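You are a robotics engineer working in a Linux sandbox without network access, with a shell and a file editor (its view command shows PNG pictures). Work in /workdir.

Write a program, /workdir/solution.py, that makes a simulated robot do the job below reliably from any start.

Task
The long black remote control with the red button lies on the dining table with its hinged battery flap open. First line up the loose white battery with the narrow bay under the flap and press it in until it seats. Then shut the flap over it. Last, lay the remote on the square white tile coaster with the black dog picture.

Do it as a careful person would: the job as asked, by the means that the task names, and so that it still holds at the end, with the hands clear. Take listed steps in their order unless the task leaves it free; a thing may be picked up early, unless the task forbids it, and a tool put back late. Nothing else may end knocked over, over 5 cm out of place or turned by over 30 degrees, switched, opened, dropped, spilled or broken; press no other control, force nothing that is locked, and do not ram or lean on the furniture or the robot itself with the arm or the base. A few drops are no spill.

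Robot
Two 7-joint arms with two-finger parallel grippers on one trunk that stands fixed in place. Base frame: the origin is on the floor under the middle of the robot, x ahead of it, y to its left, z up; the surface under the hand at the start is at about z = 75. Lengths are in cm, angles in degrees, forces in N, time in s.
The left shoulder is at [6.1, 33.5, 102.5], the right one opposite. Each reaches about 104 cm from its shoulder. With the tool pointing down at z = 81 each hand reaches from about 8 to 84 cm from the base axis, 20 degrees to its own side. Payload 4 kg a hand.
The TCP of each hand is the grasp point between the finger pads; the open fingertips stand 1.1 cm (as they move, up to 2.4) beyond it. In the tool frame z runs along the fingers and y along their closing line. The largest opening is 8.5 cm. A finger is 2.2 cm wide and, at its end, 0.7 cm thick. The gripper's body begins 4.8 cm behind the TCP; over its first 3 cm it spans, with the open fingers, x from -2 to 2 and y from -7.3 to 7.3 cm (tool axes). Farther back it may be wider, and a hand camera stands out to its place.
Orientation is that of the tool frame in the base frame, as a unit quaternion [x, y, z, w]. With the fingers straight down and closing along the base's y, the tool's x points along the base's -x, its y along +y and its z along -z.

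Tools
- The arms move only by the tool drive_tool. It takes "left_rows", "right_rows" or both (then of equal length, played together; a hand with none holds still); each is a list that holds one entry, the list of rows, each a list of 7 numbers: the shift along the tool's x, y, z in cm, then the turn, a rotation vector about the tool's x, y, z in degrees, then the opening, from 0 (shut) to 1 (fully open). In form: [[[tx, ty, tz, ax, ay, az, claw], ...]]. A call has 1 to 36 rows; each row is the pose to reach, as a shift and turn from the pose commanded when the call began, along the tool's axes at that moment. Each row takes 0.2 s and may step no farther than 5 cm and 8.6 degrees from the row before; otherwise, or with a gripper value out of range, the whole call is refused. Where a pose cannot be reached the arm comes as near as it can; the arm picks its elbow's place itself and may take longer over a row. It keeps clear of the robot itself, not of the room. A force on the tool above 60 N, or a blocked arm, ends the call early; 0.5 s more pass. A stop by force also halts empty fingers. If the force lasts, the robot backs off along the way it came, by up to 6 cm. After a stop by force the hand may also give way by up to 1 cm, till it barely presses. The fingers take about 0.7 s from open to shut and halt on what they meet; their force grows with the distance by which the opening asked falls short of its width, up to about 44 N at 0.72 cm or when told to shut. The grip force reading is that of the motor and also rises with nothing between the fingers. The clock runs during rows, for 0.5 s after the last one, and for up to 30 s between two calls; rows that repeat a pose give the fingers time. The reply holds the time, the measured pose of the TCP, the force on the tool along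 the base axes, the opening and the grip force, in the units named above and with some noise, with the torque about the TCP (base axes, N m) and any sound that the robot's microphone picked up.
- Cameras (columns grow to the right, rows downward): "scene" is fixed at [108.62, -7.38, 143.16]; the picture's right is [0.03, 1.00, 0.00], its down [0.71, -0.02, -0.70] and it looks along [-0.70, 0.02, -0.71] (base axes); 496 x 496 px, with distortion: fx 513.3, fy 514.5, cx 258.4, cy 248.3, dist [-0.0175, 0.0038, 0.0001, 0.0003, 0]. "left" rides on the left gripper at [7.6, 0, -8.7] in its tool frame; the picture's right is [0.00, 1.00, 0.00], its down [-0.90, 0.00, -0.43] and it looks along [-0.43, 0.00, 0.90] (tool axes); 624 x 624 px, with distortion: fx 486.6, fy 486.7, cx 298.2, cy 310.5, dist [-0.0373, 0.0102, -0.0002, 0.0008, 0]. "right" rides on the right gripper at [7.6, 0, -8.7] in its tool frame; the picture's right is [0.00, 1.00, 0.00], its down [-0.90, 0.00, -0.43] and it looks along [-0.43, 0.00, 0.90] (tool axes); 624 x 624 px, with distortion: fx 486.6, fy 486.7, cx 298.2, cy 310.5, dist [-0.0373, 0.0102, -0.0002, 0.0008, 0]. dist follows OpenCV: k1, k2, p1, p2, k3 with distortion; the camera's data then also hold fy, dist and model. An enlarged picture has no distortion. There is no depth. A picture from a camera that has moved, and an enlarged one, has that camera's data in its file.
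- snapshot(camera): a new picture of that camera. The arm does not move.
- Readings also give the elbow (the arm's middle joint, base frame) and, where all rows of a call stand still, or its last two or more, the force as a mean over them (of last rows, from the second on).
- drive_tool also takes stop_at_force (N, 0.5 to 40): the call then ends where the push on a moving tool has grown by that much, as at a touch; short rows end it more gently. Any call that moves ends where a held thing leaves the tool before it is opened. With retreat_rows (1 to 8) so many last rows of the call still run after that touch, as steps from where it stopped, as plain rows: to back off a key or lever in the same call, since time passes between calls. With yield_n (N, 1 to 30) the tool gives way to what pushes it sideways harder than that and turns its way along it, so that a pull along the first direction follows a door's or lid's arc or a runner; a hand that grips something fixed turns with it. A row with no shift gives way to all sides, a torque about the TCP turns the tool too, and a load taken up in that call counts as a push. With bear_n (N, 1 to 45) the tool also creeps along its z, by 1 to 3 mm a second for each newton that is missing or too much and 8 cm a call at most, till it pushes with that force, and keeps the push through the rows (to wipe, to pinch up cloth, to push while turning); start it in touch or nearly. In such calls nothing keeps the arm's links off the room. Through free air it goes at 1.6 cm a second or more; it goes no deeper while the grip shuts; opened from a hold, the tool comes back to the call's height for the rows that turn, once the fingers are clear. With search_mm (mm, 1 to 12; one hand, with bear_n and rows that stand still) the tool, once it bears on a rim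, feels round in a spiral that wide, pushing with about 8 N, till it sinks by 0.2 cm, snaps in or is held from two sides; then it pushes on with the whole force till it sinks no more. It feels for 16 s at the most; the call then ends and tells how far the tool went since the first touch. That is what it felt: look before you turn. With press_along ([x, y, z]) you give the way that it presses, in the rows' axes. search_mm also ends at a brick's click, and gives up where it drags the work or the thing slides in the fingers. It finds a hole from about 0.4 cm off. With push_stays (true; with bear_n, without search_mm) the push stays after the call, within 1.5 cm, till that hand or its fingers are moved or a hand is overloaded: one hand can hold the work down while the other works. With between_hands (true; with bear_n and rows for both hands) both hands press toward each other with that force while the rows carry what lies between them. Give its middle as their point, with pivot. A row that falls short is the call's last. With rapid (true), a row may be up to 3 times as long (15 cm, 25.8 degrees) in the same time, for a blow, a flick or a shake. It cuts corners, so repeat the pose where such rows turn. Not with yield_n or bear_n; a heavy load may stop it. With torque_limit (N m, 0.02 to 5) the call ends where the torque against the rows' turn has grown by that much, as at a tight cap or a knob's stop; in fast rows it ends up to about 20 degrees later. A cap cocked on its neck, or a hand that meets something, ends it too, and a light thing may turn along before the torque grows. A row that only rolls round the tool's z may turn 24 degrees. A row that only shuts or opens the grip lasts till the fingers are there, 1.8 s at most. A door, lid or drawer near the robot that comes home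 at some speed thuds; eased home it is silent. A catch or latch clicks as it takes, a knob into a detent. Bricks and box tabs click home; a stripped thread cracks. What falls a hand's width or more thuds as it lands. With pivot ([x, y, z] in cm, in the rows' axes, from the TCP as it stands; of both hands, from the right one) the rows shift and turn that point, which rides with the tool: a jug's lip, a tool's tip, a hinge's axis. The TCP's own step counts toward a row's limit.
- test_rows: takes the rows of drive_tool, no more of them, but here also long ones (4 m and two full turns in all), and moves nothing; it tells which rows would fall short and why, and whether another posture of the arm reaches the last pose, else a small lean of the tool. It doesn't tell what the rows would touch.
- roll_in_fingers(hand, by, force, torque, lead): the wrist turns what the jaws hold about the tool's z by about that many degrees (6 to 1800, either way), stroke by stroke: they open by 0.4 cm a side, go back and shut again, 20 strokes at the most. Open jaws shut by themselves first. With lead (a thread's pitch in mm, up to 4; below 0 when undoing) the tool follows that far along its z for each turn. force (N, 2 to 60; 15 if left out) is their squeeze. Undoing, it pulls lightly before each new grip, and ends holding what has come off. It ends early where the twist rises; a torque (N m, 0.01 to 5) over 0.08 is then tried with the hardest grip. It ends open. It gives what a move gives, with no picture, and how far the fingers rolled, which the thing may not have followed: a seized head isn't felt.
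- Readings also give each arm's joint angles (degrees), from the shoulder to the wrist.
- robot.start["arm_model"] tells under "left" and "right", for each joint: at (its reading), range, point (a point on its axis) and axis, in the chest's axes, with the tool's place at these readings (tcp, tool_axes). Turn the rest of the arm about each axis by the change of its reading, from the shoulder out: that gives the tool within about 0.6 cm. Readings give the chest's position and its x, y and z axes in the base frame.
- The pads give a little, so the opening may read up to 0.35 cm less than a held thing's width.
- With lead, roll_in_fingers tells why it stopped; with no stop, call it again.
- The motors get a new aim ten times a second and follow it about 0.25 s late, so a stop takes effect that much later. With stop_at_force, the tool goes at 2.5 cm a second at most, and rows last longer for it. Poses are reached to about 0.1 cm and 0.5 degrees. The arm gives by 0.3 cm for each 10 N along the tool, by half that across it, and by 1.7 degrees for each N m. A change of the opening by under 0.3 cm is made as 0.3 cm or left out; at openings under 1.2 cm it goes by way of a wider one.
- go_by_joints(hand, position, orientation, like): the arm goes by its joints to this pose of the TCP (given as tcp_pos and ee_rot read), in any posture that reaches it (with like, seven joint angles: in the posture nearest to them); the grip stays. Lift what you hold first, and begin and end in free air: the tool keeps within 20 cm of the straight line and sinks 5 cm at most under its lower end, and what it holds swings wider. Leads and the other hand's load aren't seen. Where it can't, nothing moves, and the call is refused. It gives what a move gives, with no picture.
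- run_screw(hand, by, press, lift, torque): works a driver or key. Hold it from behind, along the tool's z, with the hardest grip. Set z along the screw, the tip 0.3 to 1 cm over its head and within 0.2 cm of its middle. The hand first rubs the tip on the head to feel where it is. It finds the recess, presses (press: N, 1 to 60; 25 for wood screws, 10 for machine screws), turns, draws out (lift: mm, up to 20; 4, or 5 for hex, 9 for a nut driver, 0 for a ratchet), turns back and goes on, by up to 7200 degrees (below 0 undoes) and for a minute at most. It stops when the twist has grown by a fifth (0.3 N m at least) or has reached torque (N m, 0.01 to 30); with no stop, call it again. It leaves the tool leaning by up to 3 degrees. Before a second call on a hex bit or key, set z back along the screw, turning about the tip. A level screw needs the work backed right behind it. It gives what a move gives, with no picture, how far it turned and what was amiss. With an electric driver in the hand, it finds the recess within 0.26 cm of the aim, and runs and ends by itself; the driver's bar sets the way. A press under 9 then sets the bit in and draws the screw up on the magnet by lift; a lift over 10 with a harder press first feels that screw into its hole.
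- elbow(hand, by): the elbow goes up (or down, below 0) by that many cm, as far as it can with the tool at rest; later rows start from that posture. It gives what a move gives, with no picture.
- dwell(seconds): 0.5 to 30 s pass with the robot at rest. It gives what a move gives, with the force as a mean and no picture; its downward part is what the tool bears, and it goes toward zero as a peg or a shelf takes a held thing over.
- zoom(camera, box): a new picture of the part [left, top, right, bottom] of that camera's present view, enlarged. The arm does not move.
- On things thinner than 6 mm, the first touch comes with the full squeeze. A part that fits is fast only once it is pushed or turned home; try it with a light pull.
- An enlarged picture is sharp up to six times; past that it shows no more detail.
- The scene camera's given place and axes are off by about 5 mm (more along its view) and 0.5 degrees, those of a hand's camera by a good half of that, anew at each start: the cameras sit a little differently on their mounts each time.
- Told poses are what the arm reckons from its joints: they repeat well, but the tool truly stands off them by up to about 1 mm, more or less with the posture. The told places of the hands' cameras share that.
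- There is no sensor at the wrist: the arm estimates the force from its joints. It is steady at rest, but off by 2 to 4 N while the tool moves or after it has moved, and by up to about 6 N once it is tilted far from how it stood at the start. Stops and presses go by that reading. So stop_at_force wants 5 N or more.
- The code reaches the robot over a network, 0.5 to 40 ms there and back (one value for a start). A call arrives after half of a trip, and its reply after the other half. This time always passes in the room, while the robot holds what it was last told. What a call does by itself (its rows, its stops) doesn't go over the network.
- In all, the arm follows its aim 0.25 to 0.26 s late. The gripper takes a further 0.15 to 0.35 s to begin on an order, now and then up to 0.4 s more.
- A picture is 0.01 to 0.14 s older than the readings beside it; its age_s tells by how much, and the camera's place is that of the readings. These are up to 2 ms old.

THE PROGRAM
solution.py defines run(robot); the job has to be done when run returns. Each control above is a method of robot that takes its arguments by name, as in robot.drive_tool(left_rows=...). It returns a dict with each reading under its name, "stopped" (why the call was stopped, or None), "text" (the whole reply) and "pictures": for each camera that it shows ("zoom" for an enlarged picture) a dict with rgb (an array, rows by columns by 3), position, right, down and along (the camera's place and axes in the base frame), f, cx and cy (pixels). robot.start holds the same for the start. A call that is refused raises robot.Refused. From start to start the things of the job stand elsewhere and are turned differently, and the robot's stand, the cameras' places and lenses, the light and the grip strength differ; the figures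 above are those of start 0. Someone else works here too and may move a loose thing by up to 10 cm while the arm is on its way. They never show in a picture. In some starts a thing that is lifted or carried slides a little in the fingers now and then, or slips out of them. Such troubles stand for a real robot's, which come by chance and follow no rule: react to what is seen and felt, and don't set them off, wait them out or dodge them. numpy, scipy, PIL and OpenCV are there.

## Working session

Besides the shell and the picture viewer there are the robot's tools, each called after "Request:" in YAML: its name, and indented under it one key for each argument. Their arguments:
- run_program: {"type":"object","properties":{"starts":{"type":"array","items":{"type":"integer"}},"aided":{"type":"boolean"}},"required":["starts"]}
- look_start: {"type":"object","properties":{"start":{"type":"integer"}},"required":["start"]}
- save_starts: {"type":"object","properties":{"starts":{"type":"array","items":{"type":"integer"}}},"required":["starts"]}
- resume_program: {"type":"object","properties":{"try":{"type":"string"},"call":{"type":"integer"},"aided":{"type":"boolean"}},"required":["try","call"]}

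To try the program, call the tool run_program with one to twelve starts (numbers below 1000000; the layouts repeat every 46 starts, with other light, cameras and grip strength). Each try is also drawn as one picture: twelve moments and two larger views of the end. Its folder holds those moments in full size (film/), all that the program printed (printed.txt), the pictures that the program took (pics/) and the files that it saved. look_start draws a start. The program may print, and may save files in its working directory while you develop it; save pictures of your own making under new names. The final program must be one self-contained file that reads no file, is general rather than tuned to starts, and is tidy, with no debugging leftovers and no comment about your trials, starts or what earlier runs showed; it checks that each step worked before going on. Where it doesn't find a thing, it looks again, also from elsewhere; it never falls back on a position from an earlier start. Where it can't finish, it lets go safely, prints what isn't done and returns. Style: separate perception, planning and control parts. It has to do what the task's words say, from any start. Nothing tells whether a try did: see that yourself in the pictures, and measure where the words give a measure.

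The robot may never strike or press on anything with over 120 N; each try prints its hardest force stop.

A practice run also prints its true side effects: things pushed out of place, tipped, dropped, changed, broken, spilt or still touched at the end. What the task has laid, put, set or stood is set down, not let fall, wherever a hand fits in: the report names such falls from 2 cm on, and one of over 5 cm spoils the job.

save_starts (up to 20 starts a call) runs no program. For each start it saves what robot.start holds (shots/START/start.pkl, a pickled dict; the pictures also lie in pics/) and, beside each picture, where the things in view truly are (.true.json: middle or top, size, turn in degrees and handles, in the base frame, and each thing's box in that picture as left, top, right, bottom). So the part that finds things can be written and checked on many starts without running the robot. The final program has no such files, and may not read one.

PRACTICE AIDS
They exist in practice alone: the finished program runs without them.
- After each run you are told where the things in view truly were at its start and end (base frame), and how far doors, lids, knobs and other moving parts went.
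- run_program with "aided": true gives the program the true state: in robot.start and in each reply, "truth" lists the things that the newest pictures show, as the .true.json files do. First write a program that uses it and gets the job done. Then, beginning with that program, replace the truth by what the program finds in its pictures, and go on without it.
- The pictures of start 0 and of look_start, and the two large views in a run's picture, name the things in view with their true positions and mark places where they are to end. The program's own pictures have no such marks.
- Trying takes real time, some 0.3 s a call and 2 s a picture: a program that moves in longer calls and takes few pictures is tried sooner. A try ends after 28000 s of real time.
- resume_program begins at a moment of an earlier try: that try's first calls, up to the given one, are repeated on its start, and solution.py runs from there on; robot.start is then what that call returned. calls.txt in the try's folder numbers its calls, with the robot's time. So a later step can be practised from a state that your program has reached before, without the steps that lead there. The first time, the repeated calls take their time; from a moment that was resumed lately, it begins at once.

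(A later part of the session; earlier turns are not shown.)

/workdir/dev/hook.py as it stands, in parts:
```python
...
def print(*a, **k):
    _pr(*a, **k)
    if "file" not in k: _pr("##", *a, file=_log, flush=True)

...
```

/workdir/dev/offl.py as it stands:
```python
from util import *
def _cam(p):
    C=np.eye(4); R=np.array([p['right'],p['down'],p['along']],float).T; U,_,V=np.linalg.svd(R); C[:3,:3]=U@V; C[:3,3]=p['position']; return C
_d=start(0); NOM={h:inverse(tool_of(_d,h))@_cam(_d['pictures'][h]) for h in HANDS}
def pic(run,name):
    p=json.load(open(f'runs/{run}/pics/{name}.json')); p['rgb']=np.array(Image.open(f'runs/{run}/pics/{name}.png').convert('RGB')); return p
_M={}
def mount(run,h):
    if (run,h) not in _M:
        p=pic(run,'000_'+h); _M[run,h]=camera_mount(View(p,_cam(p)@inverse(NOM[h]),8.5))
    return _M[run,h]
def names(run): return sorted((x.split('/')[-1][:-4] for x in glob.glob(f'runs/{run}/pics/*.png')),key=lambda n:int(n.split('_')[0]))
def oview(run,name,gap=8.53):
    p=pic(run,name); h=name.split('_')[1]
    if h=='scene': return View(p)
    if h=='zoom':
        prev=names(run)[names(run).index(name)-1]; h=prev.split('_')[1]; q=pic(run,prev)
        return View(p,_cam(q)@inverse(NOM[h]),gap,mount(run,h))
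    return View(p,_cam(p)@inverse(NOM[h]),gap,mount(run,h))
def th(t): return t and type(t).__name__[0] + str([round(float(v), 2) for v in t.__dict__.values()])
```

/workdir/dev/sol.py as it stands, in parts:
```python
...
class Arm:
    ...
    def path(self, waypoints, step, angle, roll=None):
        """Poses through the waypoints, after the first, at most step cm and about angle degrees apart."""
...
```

Request:
run_program:
  starts: [112,113,114,115,116,117,118,119,120,121,150,152]
  aided: false

```text
start 112: the program ran to its end; ended at 305 s after 135 calls; force stops 0; side effects: none; picture: runs/023_start112/film.png
truly, at the start (base frame, cm): remote control middle [81.8, 5.9, 76.0], turned -108.0 degrees; remote control battery flap middle [79.0, 6.8, 80.2], turned to 118.0 degrees (shut 0.0, open 125.0); tile coaster middle [62.0, -23.3, 75.4], turned 149.0 degrees; battery middle [73.1, 20.0, 75.7], turned 180.0 degrees; remote control channel down button middle [83.1, 7.4, 77.2], slid to -0.0 (shut 0.0, open 0.2); remote control channel up button middle [82.0, 4.0, 77.2], slid to -0.0 (shut 0.0, open 0.2)
truly, at the end (base frame, cm): remote control middle [62.2, -23.6, 76.8], turned -180.0 degrees; remote control battery flap middle [62.2, -16.5, 77.6], turned to -0.0 degrees (shut 0.0, open 125.0); tile coaster middle [62.0, -23.3, 75.4], turned 149.0 degrees; remote control power button middle [62.2, -29.8, 78.0], slid to -0.0 (shut 0.0, open 0.2); remote control channel up button middle [60.4, -24.4, 78.0], slid to -0.0 (shut 0.0, open 0.2); remote control channel down button middle [64.0, -24.4, 78.0], slid to -0.0 (shut 0.0, open 0.2); battery middle [62.2, -17.2, 76.9], turned -180.0 degrees
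truly, parts that move: remote control battery flap turns from 0 (shut) to 125 (open) degrees: 118 at the start, -0 to 118.5 on the way, -0 at the end; remote control channel down button slides from 0 (shut) to 2 (open) mm: -0 at the start, -0 to -0 on the way, -0 at the end; remote control channel up button slides from 0 (shut) to 2 (open) mm: -0 at the start, -0 to -0 on the way, -0 at the end; front charger bay slides from 0 (shut) to 0 (open) mm: -0 at the start, -0 to -0 on the way, -0 at the end; back charger bay slides from 0 (shut) to 0 (open) mm: -0 at the start, -0 to -0 on the way, -0 at the end; remote control power button slides from 0 (shut) to 2 (open) mm: -0 at the start, -0 to -0 on the way, -0 at the end; lighter switch slides from 0 (shut) to 10 (open) mm: 0 at the start, 0 to 0 on the way, 0 at the end; battery tester test button slides from 0 (shut) to 2 (open) mm: -0 at the start, -0 to -0 on the way, -0 at the end
Moving the remote control with the left hand.
Putting the battery into the bay with the left hand.
Shutting the flap with the left hand.
Laying the remote control on the coaster with the right hand.
Done: the battery is seated, the flap is shut and the remote control lies on the coaster.

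start 113: the program ran to its end; ended at 306 s after 135 calls; force stops 0; side effects: none; picture: runs/023_start113/film.png
truly, at the start (base frame, cm): remote control middle [62.8, 6.1, 76.0], turned -2.0 degrees; remote control battery flap middle [62.7, 3.2, 80.2], turned to 118.0 degrees (shut 0.0, open 125.0); tile coaster middle [60.6, -12.4, 75.4], turned 63.0 degrees; remote control power button middle [63.0, 12.3, 77.2], slid to -0.0 (shut 0.0, open 0.2); remote control channel down button middle [61.0, 7.0, 77.2], slid to -0.0 (shut 0.0, open 0.2); remote control channel up button middle [64.6, 6.8, 77.2], slid to -0.0 (shut 0.0, open 0.2); battery middle [73.1, 25.0, 75.7], turned -180.0 degrees
truly, at the end (base frame, cm): remote control middle [60.6, -12.1, 76.8], turned 161.0 degrees; remote control battery flap middle [63.0, -5.4, 77.6], turned to -0.0 degrees (shut 0.0, open 125.0); tile coaster middle [60.6, -12.4, 75.4], turned 63.0 degrees; remote control power button middle [58.5, -18.0, 78.0], slid to -0.0 (shut 0.0, open 0.2); remote control channel down button middle [62.0, -13.5, 78.0], slid to -0.0 (shut 0.0, open 0.2); remote control channel up button middle [58.6, -12.3, 78.0], slid to -0.0 (shut 0.0, open 0.2); battery middle [62.8, -6.1, 76.9], turned 160.0 degrees
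truly, parts that move: remote control battery flap turns from 0 (shut) to 125 (open) degrees: 118 at the start, -0 to 118.1 on the way, -0 at the end; remote control power button slides from 0 (shut) to 2 (open) mm: -0 at the start, -0 to -0 on the way, -0 at the end; remote control channel down button slides from 0 (shut) to 2 (open) mm: -0 at the start, -0 to -0 on the way, -0 at the end; remote control channel up button slides from 0 (shut) to 2 (open) mm: -0 at the start, -0 to -0 on the way, -0 at the end; front charger bay slides from 0 (shut) to 0 (open) mm: -0 at the start, -0 to -0 on the way, -0 at the end; back charger bay slides from 0 (shut) to 0 (open) mm: -0 at the start, -0 to -0 on the way, -0 at the end; lighter switch slides from 0 (shut) to 10 (open) mm: 0 at the start, 0 to 0 on the way, 0 at the end; battery tester test button slides from 0 (shut) to 2 (open) mm: -0 at the start, -0 to -0 on the way, -0 at the end
Moving the remote control with the left hand.
Putting the battery into the bay with the left hand.
Shutting the flap with the left hand.
Laying the remote control on the coaster with the right hand.
Done: the battery is seated, the flap is shut and the remote control lies on the coaster.

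start 114: the program ran to its end; ended at 426 s after 195 calls; force stops 0; side effects: none; picture: runs/023_start114/film.png
truly, at the start (base frame, cm): remote control middle [66.8, 8.1, 76.0], turned -95.0 degrees; remote control battery flap middle [63.9, 8.4, 80.2], turned to 118.0 degrees (shut 0.0, open 125.0); tile coaster middle [56.3, -43.1, 75.4], turned 121.0 degrees; remote control channel down button middle [67.8, 9.8, 77.2], slid to -0.0 (shut 0.0, open 0.2); battery middle [68.1, 15.0, 75.7], turned 180.0 degrees; remote control channel up button middle [67.4, 6.2, 77.2], slid to -0.0 (shut 0.0, open 0.2); remote control power button middle [73.0, 7.5, 77.2], slid to -0.0 (shut 0.0, open 0.2); front charger bay middle [88.8, 16.7, 78.6], slid to -0.0 (shut 0.0, open 0.0); back charger bay middle [88.8, 12.5, 78.6], slid to -0.0 (shut 0.0, open 0.0); battery charger middle [88.0, 14.2, 76.5], turned -180.0 degrees; candle lid middle [90.0, -25.0, 85.2], turned 180.0 degrees
truly, at the end (base frame, cm): remote control middle [56.5, -43.1, 76.8], turned 150.0 degrees; remote control battery flap middle [60.1, -36.9, 77.6], turned to -0.0 degrees (shut 0.0, open 125.0); tile coaster middle [56.3, -43.1, 75.4], turned 121.0 degrees; remote control channel up button middle [54.6, -42.9, 78.0], slid to -0.0 (shut 0.0, open 0.2); remote control channel down button middle [57.7, -44.7, 78.0], slid to -0.0 (shut 0.0, open 0.2); battery middle [59.7, -37.6, 76.9], turned 151.0 degrees; remote control power button middle [53.4, -48.5, 78.0], slid to -0.0 (shut 0.0, open 0.2); battery tester test button middle [79.6, 53.0, 77.2], slid to -0.0 (shut 0.0, open 0.2); candle lid middle [90.0, -25.0, 85.2], turned 180.0 degrees; battery tester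 middle [83.0, 53.0, 76.6], turned -90.0 degrees
truly, parts that move: remote control battery flap turns from 0 (shut) to 125 (open) degrees: 118 at the start, -0 to 120.1 on the way, -0 at the end; remote control channel down button slides from 0 (shut) to 2 (open) mm: -0 at the start, -0 to -0 on the way, -0 at the end; remote control channel up button slides from 0 (shut) to 2 (open) mm: -0 at the start, -0 to -0 on the way, -0 at the end; remote control power button slides from 0 (shut) to 2 (open) mm: -0 at the start, -0 to -0 on the way, -0 at the end; front charger bay slides from 0 (shut) to 0 (open) mm: -0 at the start, -0 to -0 on the way, -0 at the end; back charger bay slides from 0 (shut) to 0 (open) mm: -0 at the start, -0 to -0 on the way, -0 at the end; battery tester test button slides from 0 (shut) to 2 (open) mm: -0 at the start, -0 to -0 on the way, -0 at the end; lighter switch slides from 0 (shut) to 10 (open) mm: 0 at the start, 0 to 0 on the way, 0 at the end
Moving the remote control with the left hand.
Putting the battery into the bay with the left hand.
Shutting the flap with the right hand.
Laying the remote control on the coaster with the right hand.
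Trouble: the coaster is not in sight.
Laying the remote control on the coaster with the right hand.
Trouble: the coaster is not in sight.
Done: the battery is seated, the flap is shut and the remote control lies on the coaster.

start 115: the program ran to its end; ended at 371 s after 278 calls; force stops 0; side effects: none; picture: runs/023_start115/film.png
truly, at the start (base frame, cm): remote control middle [70.2, 9.0, 76.0], turned -70.0 degrees; remote control battery flap middle [67.5, 8.0, 80.2], turned to 118.0 degrees (shut 0.0, open 125.0); tile coaster middle [60.2, -14.9, 75.4], turned -12.0 degrees; battery middle [73.1, 20.0, 75.7], turned 180.0 degrees; remote control channel down button middle [70.4, 11.0, 77.2], slid to -0.0 (shut 0.0, open 0.2); remote control channel up button middle [71.6, 7.6, 77.2], slid to -0.0 (shut 0.0, open 0.2); remote control power button middle [76.0, 11.1, 77.2], slid to -0.0 (shut 0.0, open 0.2)
truly, at the end (base frame, cm): remote control middle [70.2, 9.0, 76.0], turned -70.0 degrees; remote control battery flap middle [67.5, 8.0, 80.2], turned to 118.0 degrees (shut 0.0, open 125.0); tile coaster middle [60.2, -14.9, 75.4], turned -12.0 degrees; battery middle [65.1, 29.0, 75.7], turned -180.0 degrees; remote control channel down button middle [70.4, 11.0, 77.2], slid to -0.0 (shut 0.0, open 0.2); remote control power button middle [76.0, 11.1, 77.2], slid to -0.0 (shut 0.0, open 0.2); remote control channel up button middle [71.6, 7.6, 77.2], slid to -0.0 (shut 0.0, open 0.2)
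truly, parts that move: remote control battery flap turns from 0 (shut) to 125 (open) degrees: 118 at the start, 118 to 118 on the way, 118 at the end; remote control channel down button slides from 0 (shut) to 2 (open) mm: -0 at the start, -0 to -0 on the way, -0 at the end; remote control channel up button slides from 0 (shut) to 2 (open) mm: -0 at the start, -0 to -0 on the way, -0 at the end; remote control power button slides from 0 (shut) to 2 (open) mm: -0 at the start, -0 to -0 on the way, -0 at the end; front charger bay slides from 0 (shut) to 0 (open) mm: -0 at the start, -0 to -0 on the way, -0 at the end; back charger bay slides from 0 (shut) to 0 (open) mm: -0 at the start, -0 to -0 on the way, -0 at the end; lighter switch slides from 0 (shut) to 10 (open) mm: 0 at the start, 0 to 0 on the way, 0 at the end; battery tester test button slides from 0 (shut) to 2 (open) mm: -0 at the start, -0 to -0 on the way, -0 at the end
Moving the battery with the left hand.
Moving the battery with the left hand.
Moving the battery with the left hand.
Trouble: no way to go on is in sight.
Trouble: no way to go on is in sight.
Trouble: no way to go on is in sight.
Not done: seat the battery; shut the flap; lay the remote control on the coaster

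start 116: the program ran to its end; ended at 450 s after 211 calls; force stops 0; side effects: none; picture: runs/023_start116/film.png
truly, at the start (base frame, cm): remote control middle [81.0, -4.0, 76.0], turned -107.0 degrees; remote control battery flap middle [78.2, -3.1, 80.2], turned to 118.0 degrees (shut 0.0, open 125.0); tile coaster middle [61.4, -33.9, 75.4], turned -39.0 degrees; battery middle [73.1, 20.0, 75.7], turned 180.0 degrees
truly, at the end (base frame, cm): remote control middle [61.5, -33.8, 76.8], turned -160.0 degrees; remote control battery flap middle [59.1, -27.1, 77.6], turned to -0.0 degrees (shut 0.0, open 125.0); tile coaster middle [61.4, -33.9, 75.4], turned -39.0 degrees; remote control channel up button middle [60.1, -35.2, 78.0], slid to -0.0 (shut 0.0, open 0.2); remote control power button middle [63.7, -39.7, 78.0], slid to -0.0 (shut 0.0, open 0.2); remote control channel down button middle [63.5, -34.0, 78.0], slid to -0.0 (shut 0.0, open 0.2); battery middle [59.4, -27.8, 76.9], turned -160.0 degrees
truly, parts that move: remote control battery flap turns from 0 (shut) to 125 (open) degrees: 118 at the start, -0 to 118.3 on the way, -0 at the end; front charger bay slides from 0 (shut) to 0 (open) mm: -0 at the start, -0 to -0 on the way, -0 at the end; back charger bay slides from 0 (shut) to 0 (open) mm: -0 at the start, -0 to -0 on the way, -0 at the end; remote control channel down button slides from 0 (shut) to 2 (open) mm: -0 at the start, -0 to -0 on the way, -0 at the end; remote control channel up button slides from 0 (shut) to 2 (open) mm: -0 at the start, -0 to -0 on the way, -0 at the end; lighter switch slides from 0 (shut) to 10 (open) mm: 0 at the start, 0 to 0 on the way, 0 at the end; remote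 control power button slides from 0 (shut) to 2 (open) mm: -0 at the start, -0 to -0 on the way, -0 at the end; battery tester test button slides from 0 (shut) to 2 (open) mm: -0 at the start, -0 to -0 on the way, -0 at the end
Moving the remote control with the left hand.
Putting the battery into the bay with the left hand.
Trouble: the thing slipped out of the fingers.
Putting the battery into the bay with the left hand.
Shutting the flap with the right hand.
Laying the remote control on the coaster with the right hand.
Trouble: the thing slipped out of the fingers.
Laying the remote control on the coaster with the right hand.
Trouble: the coaster is not in sight.
Done: the battery is seated, the flap is shut and the remote control lies on the coaster.

start 117: the program ran to its end; ended at 346 s after 154 calls; force stops 0; side effects: none; picture: runs/023_start117/film.png
truly, at the start (base frame, cm): remote control middle [70.5, -0.9, 76.0], turned -125.0 degrees; remote control battery flap middle [68.1, 0.7, 80.2], turned to 118.0 degrees (shut 0.0, open 125.0); tile coaster middle [60.3, -43.3, 75.4], turned -4.0 degrees; battery middle [73.1, 15.0, 75.7], turned 180.0 degrees; remote control channel down button middle [72.2, 0.1, 77.2], slid to -0.0 (shut 0.0, open 0.2); remote control channel up button middle [70.2, -2.9, 77.2], slid to -0.0 (shut 0.0, open 0.2); remote control power button middle [75.6, -4.4, 77.2], slid to -0.0 (shut 0.0, open 0.2)
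truly, at the end (base frame, cm): remote control middle [60.3, -43.8, 76.8], turned 160.0 degrees; remote control battery flap middle [62.7, -37.1, 77.6], turned to -0.0 degrees (shut 0.0, open 125.0); tile coaster middle [60.3, -43.3, 75.4], turned -4.0 degrees; remote control channel up button middle [58.3, -43.9, 78.0], slid to -0.0 (shut 0.0, open 0.2); remote control channel down button middle [61.7, -45.2, 78.0], slid to -0.0 (shut 0.0, open 0.2); battery middle [62.5, -37.8, 76.9], turned 160.0 degrees; remote control power button middle [58.1, -49.6, 78.0], slid to -0.0 (shut 0.0, open 0.2); battery tester test button middle [84.6, 53.0, 77.2], slid to -0.0 (shut 0.0, open 0.2)
truly, parts that move: remote control battery flap turns from 0 (shut) to 125 (open) degrees: 118 at the start, -0 to 125 on the way, -0 at the end; remote control channel down button slides from 0 (shut) to 2 (open) mm: -0 at the start, -0 to -0 on the way, -0 at the end; remote control channel up button slides from 0 (shut) to 2 (open) mm: -0 at the start, -0 to -0 on the way, -0 at the end; remote control power button slides from 0 (shut) to 2 (open) mm: -0 at the start, -0 to -0 on the way, -0 at the end; battery tester test button slides from 0 (shut) to 2 (open) mm: -0 at the start, -0 to -0 on the way, -0 at the end; front charger bay slides from 0 (shut) to 0 (open) mm: -0 at the start, -0 to -0 on the way, -0 at the end; back charger bay slides from 0 (shut) to 0 (open) mm: -0 at the start, -0 to -0 on the way, -0 at the end; lighter switch slides from 0 (shut) to 10 (open) mm: 0 at the start, 0 to 0 on the way, 0 at the end
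Moving the remote control with the left hand.
Putting the battery into the bay with the left hand.
Shutting the flap with the right hand.
Laying the remote control on the coaster with the right hand.
Trouble: the coaster is not in sight.
Done: the battery is seated, the flap is shut and the remote control lies on the coaster.

start 118: the program ran to its end; ended at 666 s after 304 calls; force stops 0; side effects: none; picture: runs/023_start118/film.png
truly, at the start (base frame, cm): remote control middle [89.7, -2.3, 76.0], turned -8.0 degrees; remote control battery flap middle [89.3, -5.1, 80.2], turned to 118.0 degrees (shut 0.0, open 125.0); tile coaster middle [59.4, -31.5, 75.4], turned -88.0 degrees; battery middle [68.1, 20.0, 75.7], turned 180.0 degrees; back charger bay middle [88.8, 17.5, 78.6], slid to -0.0 (shut 0.0, open 0.0); front charger bay middle [88.8, 21.7, 78.6], slid to -0.0 (shut 0.0, open 0.0); battery charger middle [88.0, 19.2, 76.5], turned -180.0 degrees
truly, at the end (base frame, cm): remote control middle [59.4, -31.1, 76.8], turned 170.0 degrees; remote control battery flap middle [60.7, -24.1, 77.6], turned to -0.0 degrees (shut 0.0, open 125.0); tile coaster middle [59.4, -31.5, 75.4], turned -88.0 degrees; remote control power button middle [58.3, -37.2, 78.0], slid to -0.0 (shut 0.0, open 0.2); remote control channel up button middle [57.5, -31.6, 78.0], slid to -0.0 (shut 0.0, open 0.2); remote control channel down button middle [61.1, -32.2, 78.0], slid to -0.0 (shut 0.0, open 0.2); battery middle [60.6, -24.8, 76.9], turned 170.0 degrees; candle lid middle [90.0, -20.0, 85.2], turned 180.0 degrees; battery tester middle [83.0, 58.0, 76.6], turned -90.0 degrees
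truly, parts that move: remote control battery flap turns from 0 (shut) to 125 (open) degrees: 118 at the start, 0 to 122.2 on the way, -0 at the end; back charger bay slides from 0 (shut) to 0 (open) mm: -0 at the start, -0 to -0 on the way, -0 at the end; front charger bay slides from 0 (shut) to 0 (open) mm: -0 at the start, -0 to -0 on the way, -0 at the end; lighter switch slides from 0 (shut) to 10 (open) mm: 0 at the start, 0 to 0 on the way, 0 at the end; remote control power button slides from 0 (shut) to 2 (open) mm: -0 at the start, -0 to -0 on the way, -0 at the end; remote control channel down button slides from 0 (shut) to 2 (open) mm: -0 at the start, -0 to -0 on the way, -0 at the end; remote control channel up button slides from 0 (shut) to 2 (open) mm: -0 at the start, -0 to -0 on the way, -0 at the end
Moving the remote control with the left hand.
Moving the remote control with the left hand.
Putting the battery into the bay with the left hand.
Trouble: the thing slipped out of the fingers.
Moving the remote control with the right hand.
Putting the battery into the bay with the left hand.
Trouble: the thing slipped out of the fingers.
Moving the remote control with the right hand.
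Putting the battery into the bay with the left hand.
Shutting the flap with the right hand.
Laying the remote control on the coaster with the right hand.
Trouble: the thing slipped out of the fingers.
Laying the remote control on the coaster with the right hand.
Done: the battery is seated, the flap is shut and the remote control lies on the coaster.

start 119: the program ran to its end; ended at 412 s after 164 calls; force stops 0; side effects: none; picture: runs/023_start119/film.png
truly, at the start (base frame, cm): remote control middle [77.2, 1.3, 76.0], turned 7.0 degrees; remote control battery flap middle [77.6, -1.5, 80.2], turned to 118.0 degrees (shut 0.0, open 125.0); tile coaster middle [64.7, -1.7, 75.4], turned -168.0 degrees; remote control channel down button middle [75.3, 1.9, 77.2], slid to -0.0 (shut 0.0, open 0.2); remote control channel up button middle [78.9, 2.4, 77.2], slid to -0.0 (shut 0.0, open 0.2); battery middle [73.1, 15.0, 75.7], turned 180.0 degrees; remote control power button middle [76.5, 7.5, 77.2], slid to -0.0 (shut 0.0, open 0.2)
truly, at the end (base frame, cm): remote control middle [64.5, -1.9, 76.8], turned -100.0 degrees; remote control battery flap middle [57.5, -0.8, 77.6], turned to -0.0 degrees (shut 0.0, open 125.0); tile coaster middle [64.7, -1.7, 75.4], turned -168.0 degrees; battery tester test button middle [84.6, 53.0, 77.2], slid to -0.0 (shut 0.0, open 0.2); remote control channel up button middle [65.1, -3.9, 78.0], slid to -0.0 (shut 0.0, open 0.2)
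truly, parts that move: remote control battery flap turns from 0 (shut) to 125 (open) degrees: 118 at the start, -0 to 118.1 on the way, -0 at the end; remote control channel down button slides from 0 (shut) to 2 (open) mm: -0 at the start, -0 to -0 on the way, -0 at the end; remote control channel up button slides from 0 (shut) to 2 (open) mm: -0 at the start, -0 to -0 on the way, -0 at the end; remote control power button slides from 0 (shut) to 2 (open) mm: -0 at the start, -0 to -0 on the way, -0 at the end; battery tester test button slides from 0 (shut) to 2 (open) mm: -0 at the start, -0 to -0 on the way, -0 at the end; front charger bay slides from 0 (shut) to 0 (open) mm: -0 at the start, -0 to -0 on the way, -0 at the end; back charger bay slides from 0 (shut) to 0 (open) mm: -0 at the start, -0 to -0 on the way, -0 at the end; lighter switch slides from 0 (shut) to 10 (open) mm: 0 at the start, 0 to 0 on the way, 0 at the end
Moving the remote control with the left hand.
Moving the remote control with the left hand.
Putting the battery into the bay with the left hand.
Shutting the flap with the left hand.
Laying the remote control on the coaster with the left hand.
Done: the battery is seated, the flap is shut and the remote control lies on the coaster.

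start 120: the program ran to its end; ended at 307 s after 134 calls; force stops 0; side effects: none; picture: runs/023_start120/film.png
truly, at the start (base frame, cm): remote control middle [83.7, 3.0, 76.0], turned -25.0 degrees; remote control battery flap middle [82.5, 0.4, 80.2], turned to 118.0 degrees (shut 0.0, open 125.0); tile coaster middle [62.5, 2.4, 75.4], turned 89.0 degrees; battery middle [73.1, 20.0, 75.7], turned 180.0 degrees
truly, at the end (base frame, cm): remote control middle [62.3, 2.6, 76.8], turned -150.0 degrees; remote control battery flap middle [58.7, 8.7, 77.6], turned to -0.0 degrees (shut 0.0, open 125.0); tile coaster middle [62.5, 2.4, 75.4], turned 89.0 degrees; battery middle [59.1, 8.1, 76.9], turned -150.0 degrees
truly, parts that move: remote control battery flap turns from 0 (shut) to 125 (open) degrees: 118 at the start, -0 to 121.2 on the way, -0 at the end; remote control channel down button slides from 0 (shut) to 2 (open) mm: -0 at the start, -0 to -0 on the way, -0 at the end; remote control power button slides from 0 (shut) to 2 (open) mm: -0 at the start, -0 to -0 on the way, -0 at the end; remote control channel up button slides from 0 (shut) to 2 (open) mm: -0 at the start, -0 to -0 on the way, -0 at the end; front charger bay slides from 0 (shut) to 0 (open) mm: -0 at the start, -0 to -0 on the way, -0 at the end; back charger bay slides from 0 (shut) to 0 (open) mm: -0 at the start, -0 to -0 on the way, -0 at the end; lighter switch slides from 0 (shut) to 10 (open) mm: 0 at the start, 0 to 0 on the way, 0 at the end; battery tester test button slides from 0 (shut) to 2 (open) mm: -0 at the start, -0 to -0 on the way, -0 at the end
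Moving the remote control with the right hand.
Putting the battery into the bay with the left hand.
Shutting the flap with the right hand.
Laying the remote control on the coaster with the right hand.
Done: the battery is seated, the flap is shut and the remote control lies on the coaster.

start 121: the program ran to its end; ended at 293 s after 132 calls; force stops 0; side effects: none; picture: runs/023_start121/film.png
truly, at the start (base frame, cm): remote control middle [69.0, -9.7, 76.0], turned 55.0 degrees; remote control battery flap middle [71.3, -11.4, 80.2], turned to 118.0 degrees (shut 0.0, open 125.0); tile coaster middle [64.2, -33.9, 75.4], turned -157.0 degrees; remote control channel down button middle [67.3, -10.7, 77.2], slid to -0.0 (shut 0.0, open 0.2); remote control power button middle [63.9, -6.1, 77.2], slid to -0.0 (shut 0.0, open 0.2); remote control channel up button middle [69.4, -7.8, 77.2], slid to -0.0 (shut 0.0, open 0.2); battery middle [73.1, 15.0, 75.7], turned -180.0 degrees
truly, at the end (base frame, cm): remote control middle [64.5, -34.0, 76.8], turned -160.0 degrees; remote control battery flap middle [62.1, -27.4, 77.6], turned to -0.0 degrees (shut 0.0, open 125.0); tile coaster middle [64.2, -33.9, 75.4], turned -157.0 degrees; remote control channel up button middle [63.1, -35.4, 78.0], slid to -0.0 (shut 0.0, open 0.2); remote control power button middle [66.7, -39.9, 78.0], slid to -0.0 (shut 0.0, open 0.2); remote control channel down button middle [66.5, -34.2, 78.0], slid to -0.0 (shut 0.0, open 0.2); battery middle [62.4, -28.0, 76.9], turned -159.0 degrees; battery tester test button middle [84.6, 53.0, 77.2], slid to -0.0 (shut 0.0, open 0.2)
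truly, parts that move: remote control battery flap turns from 0 (shut) to 125 (open) degrees: 118 at the start, -0 to 119.5 on the way, -0 at the end; remote control channel down button slides from 0 (shut) to 2 (open) mm: -0 at the start, -0 to 0.7 on the way, -0 at the end; remote control power button slides from 0 (shut) to 2 (open) mm: -0 at the start, -0 to -0 on the way, -0 at the end; remote control channel up button slides from 0 (shut) to 2 (open) mm: -0 at the start, -0 to -0 on the way, -0 at the end; battery tester test button slides from 0 (shut) to 2 (open) mm: -0 at the start, -0 to -0 on the way, -0 at the end; front charger bay slides from 0 (shut) to 0 (open) mm: -0 at the start, -0 to -0 on the way, -0 at the end; back charger bay slides from 0 (shut) to 0 (open) mm: -0 at the start, -0 to -0 on the way, -0 at the end; lighter switch slides from 0 (shut) to 10 (open) mm: 0 at the start, 0 to 0 on the way, 0 at the end
Moving the remote control with the right hand.
Putting the battery into the bay with the left hand.
Shutting the flap with the right hand.
Laying the remote control on the coaster with the right hand.
Done: the battery is seated, the flap is shut and the remote control lies on the coaster.

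start 150: the program ran to its end; ended at 241 s after 108 calls; force stops 0; side effects: none; picture: runs/023_start150/film.png
truly, at the start (base frame, cm): remote control middle [57.0, 14.0, 76.0], turned 40.0 degrees; remote control battery flap middle [58.8, 11.8, 80.2], turned to 118.0 degrees (shut 0.0, open 125.0); tile coaster middle [56.6, -5.3, 75.4], turned -151.0 degrees; remote control power button middle [52.9, 18.8, 77.2], slid to -0.0 (shut 0.0, open 0.2); remote control channel up button middle [57.8, 15.8, 77.2], slid to -0.0 (shut 0.0, open 0.2); battery middle [68.1, 25.0, 75.7], turned 180.0 degrees; remote control channel down button middle [55.0, 13.5, 77.2], slid to -0.0 (shut 0.0, open 0.2); front charger bay middle [88.8, 26.7, 78.6], slid to -0.0 (shut 0.0, open 0.0); back charger bay middle [88.8, 22.5, 78.6], slid to -0.0 (shut 0.0, open 0.0); battery charger middle [88.0, 24.2, 76.5], turned -180.0 degrees; arc lighter middle [93.3, 35.0, 75.7], turned -90.0 degrees; candle lid middle [90.0, -15.0, 85.2], turned 180.0 degrees; lighter switch middle [91.2, 35.0, 76.7], slid to 0.0 (shut 0.0, open 1.0); candle snuffer middle [90.8, 41.0, 76.6], turned -90.0 degrees; jar candle middle [90.0, -15.0, 80.0], turned 180.0 degrees
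truly, at the end (base frame, cm): remote control middle [56.6, -5.4, 76.8], turned 40.0 degrees; remote control battery flap middle [61.2, -10.8, 77.6], turned to -0.0 degrees (shut 0.0, open 125.0); tile coaster middle [56.6, -5.3, 75.4], turned -151.0 degrees; battery middle [60.6, -10.3, 76.9], turned 40.0 degrees; remote control channel down button middle [54.7, -5.9, 78.0], slid to -0.0 (shut 0.0, open 0.2); remote control channel up button middle [57.4, -3.6, 78.0], slid to -0.0 (shut 0.0, open 0.2); front charger bay middle [88.8, 26.7, 78.6], slid to -0.0 (shut 0.0, open 0.0)
truly, parts that move: remote control battery flap turns from 0 (shut) to 125 (open) degrees: 118 at the start, -0 to 125 on the way, -0 at the end; remote control power button slides from 0 (shut) to 2 (open) mm: -0 at the start, -0 to -0 on the way, -0 at the end; remote control channel up button slides from 0 (shut) to 2 (open) mm: -0 at the start, -0 to -0 on the way, -0 at the end; remote control channel down button slides from 0 (shut) to 2 (open) mm: -0 at the start, -0 to -0 on the way, -0 at the end; front charger bay slides from 0 (shut) to 0 (open) mm: -0 at the start, -0 to -0 on the way, -0 at the end; back charger bay slides from 0 (shut) to 0 (open) mm: -0 at the start, -0 to -0 on the way, -0 at the end; lighter switch slides from 0 (shut) to 10 (open) mm: 0 at the start, 0 to 0 on the way, 0 at the end
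Putting the battery into the bay with the left hand.
Shutting the flap with the left hand.
Laying the remote control on the coaster with the left hand.
Done: the battery is seated, the flap is shut and the remote control lies on the coaster.

start 152: the program ran to its end; ended at 293 s after 132 calls; force stops 0; side effects: none; picture: runs/023_start152/film.png
truly, at the start (base frame, cm): remote control middle [88.4, 0.1, 76.0], turned -84.0 degrees; remote control battery flap middle [85.5, -0.2, 80.2], turned to 118.0 degrees (shut 0.0, open 125.0); tile coaster middle [56.8, -1.3, 75.4], turned -19.0 degrees; battery middle [68.1, 20.0, 75.7], turned -180.0 degrees; candle lid middle [90.0, -20.0, 85.2], turned -180.0 degrees
truly, at the end (base frame, cm): remote control middle [57.0, -1.0, 76.8], turned -140.0 degrees; remote control battery flap middle [52.5, 4.5, 77.6], turned to -0.0 degrees (shut 0.0, open 125.0); tile coaster middle [56.8, -1.3, 75.4], turned -19.0 degrees; remote control power button middle [61.0, -5.8, 78.0], slid to -0.0 (shut 0.0, open 0.2); battery middle [53.0, 3.9, 76.9], turned -141.0 degrees; remote control channel up button middle [56.1, -2.8, 78.0], slid to -0.0 (shut 0.0, open 0.2); candle lid middle [90.0, -20.0, 85.2], turned -180.0 degrees
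truly, parts that move: remote control battery flap turns from 0 (shut) to 125 (open) degrees: 118 at the start, -0 to 120.3 on the way, -0 at the end; front charger bay slides from 0 (shut) to 0 (open) mm: -0 at the start, -0 to -0 on the way, -0 at the end; back charger bay slides from 0 (shut) to 0 (open) mm: -0 at the start, -0 to -0 on the way, -0 at the end; lighter switch slides from 0 (shut) to 10 (open) mm: 0 at the start, 0 to 0 on the way, 0 at the end; remote control channel down button slides from 0 (shut) to 2 (open) mm: -0 at the start, -0 to -0 on the way, -0 at the end; remote control channel up button slides from 0 (shut) to 2 (open) mm: -0 at the start, -0 to -0 on the way, -0 at the end; remote control power button slides from 0 (shut) to 2 (open) mm: -0 at the start, -0 to -0 on the way, -0 at the end
Moving the remote control with the left hand.
Putting the battery into the bay with the left hand.
Shutting the flap with the right hand.
Laying the remote control on the coaster with the right hand.
Done: the battery is seated, the flap is shut and the remote control lies on the coaster.
```

Request:
save_starts:
  starts: [115,121,119,114]

```text
shots/115: start.pkl, pics/000_scene.true.json, pics/000_right.true.json, pics/000_left.true.json
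shots/121: start.pkl, pics/000_scene.true.json, pics/000_right.true.json, pics/000_left.true.json
shots/119: start.pkl, pics/000_scene.true.json, pics/000_right.true.json, pics/000_left.true.json
shots/114: start.pkl, pics/000_scene.true.json, pics/000_right.true.json, pics/000_left.true.json
```

```bash
cd /workdir; sed -n 1,110p runs/023_start115/calls.txt | awk '{print $NF}' | uniq -c | paste -sd' ' | fold -w 200; python3 -c "
import sys; sys.path.insert(0,'dev')
from offl import *
for r in ('023_start115','023_start121','023_start114'): print(' '.join(names(r)))"; grep -h "refused plan\|test_rows" runs/021_start23/log.txt | cut -c1-330 | head -20
```

```text
      2 drive_tool       1 snapshot       2 drive_tool       1 snapshot       2 drive_tool       1 snapshot       2 drive_tool       2 snapshot       1 test_rows       2 drive_tool       1 snapshot   
    1 zoom       3 drive_tool      16 test_rows       2 drive_tool       1 snapshot       1 drive_tool       1 snapshot      12 drive_tool       1 snapshot       2 drive_tool       1 snapshot       2 
drive_tool       1 snapshot       2 drive_tool       2 snapshot       1 test_rows       2 drive_tool       1 snapshot       1 zoom       2 drive_tool      13 test_rows       2 drive_tool       1 snaps
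hot       1 drive_tool       1 snapshot      12 drive_tool       1 snapshot       2 drive_tool       1 snapshot       2 drive_tool       1 snapshot       1 drive_tool
000_scene 000_left 000_right 004_left 008_left 012_right 016_right 017_scene 023_left 024_zoom 048_left 050_left 067_left 071_left 075_right 079_right 080_scene 085_left 086_zoom 106_left 108_left 124_left 127_left 131_right 134_right 135_scene 140_left 141_zoom 160_left 162_left 177_left 180_left 184_right 187_right 188_scene 192_left 193_zoom 223_right 225_right 227_right 230_right 233_left 235_left 237_left 240_left 241_scene 269_left 271_left 273_left 275_left 278_right 281_right 283_right 285_right 286_scene
000_scene 000_left 000_right 004_right 008_right 012_left 016_left 017_scene 023_left 024_zoom 034_right 036_right 052_right 056_right 060_left 064_left 065_scene 070_left 072_left 079_right 080_scene 082_left 084_left 096_left 099_left 103_right 106_right 107_scene 110_right 122_right 125_right 129_left 132_left 133_scene 136_right 138_right 151_right 155_right 158_left 162_left 163_scene
000_scene 000_left 000_right 004_left 008_left 012_right 016_right 017_scene 023_left 024_zoom 032_left 034_left 048_left 052_left 056_right 060_right 061_scene 067_left 069_left 076_right 077_scene 079_left 081_left 092_left 096_left 099_right 103_right 104_scene 109_right 119_right 123_right 126_left 130_left 131_scene 136_right 138_right 151_right 154_right 157_left 161_left 162_scene 165_right 167_right 169_right 172_right 175_left 177_left 179_left 182_left 183_scene 187_right 189_right 200_right 204_right 207_left 210_left 211_scene 214_left 216_left 218_left 220_left 224_right 226_right 228_right 230_right 231_scene
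```

```bash
cd /workdir; ls; wc -l src/*.py solution.py; ls runs | tail -30; cat build.sh
```

```text
build.sh
dev
pics
runs
shots
solution.py
src
start0
tbl.py
   245 src/a_head.py
   572 src/b_see.py
   420 src/c_plan.py
   463 src/d_act.py
  1700 solution.py
  3400 total
021_start38
021_start40
021_start42
021_start43
021_start6
021_start9
022_start100
022_start101
022_start102
022_start103
022_start104
022_start105
022_start106
022_start107
022_start108
022_start109
022_start110
022_start111
023_start112
023_start113
023_start114
023_start115
023_start116
023_start117
023_start118
023_start119
023_start120
023_start121
023_start150
023_start152
#!/bin/bash
cd /workdir
cat src/a_head.py src/b_see.py src/c_plan.py src/d_act.py > dev/sol.py
if [ "$1" = final ]; then cp dev/sol.py solution.py; else cat dev/sol.py dev/hook.py > solution.py; fi
python3 -c "import ast;ast.parse(open('solution.py').read())"
```

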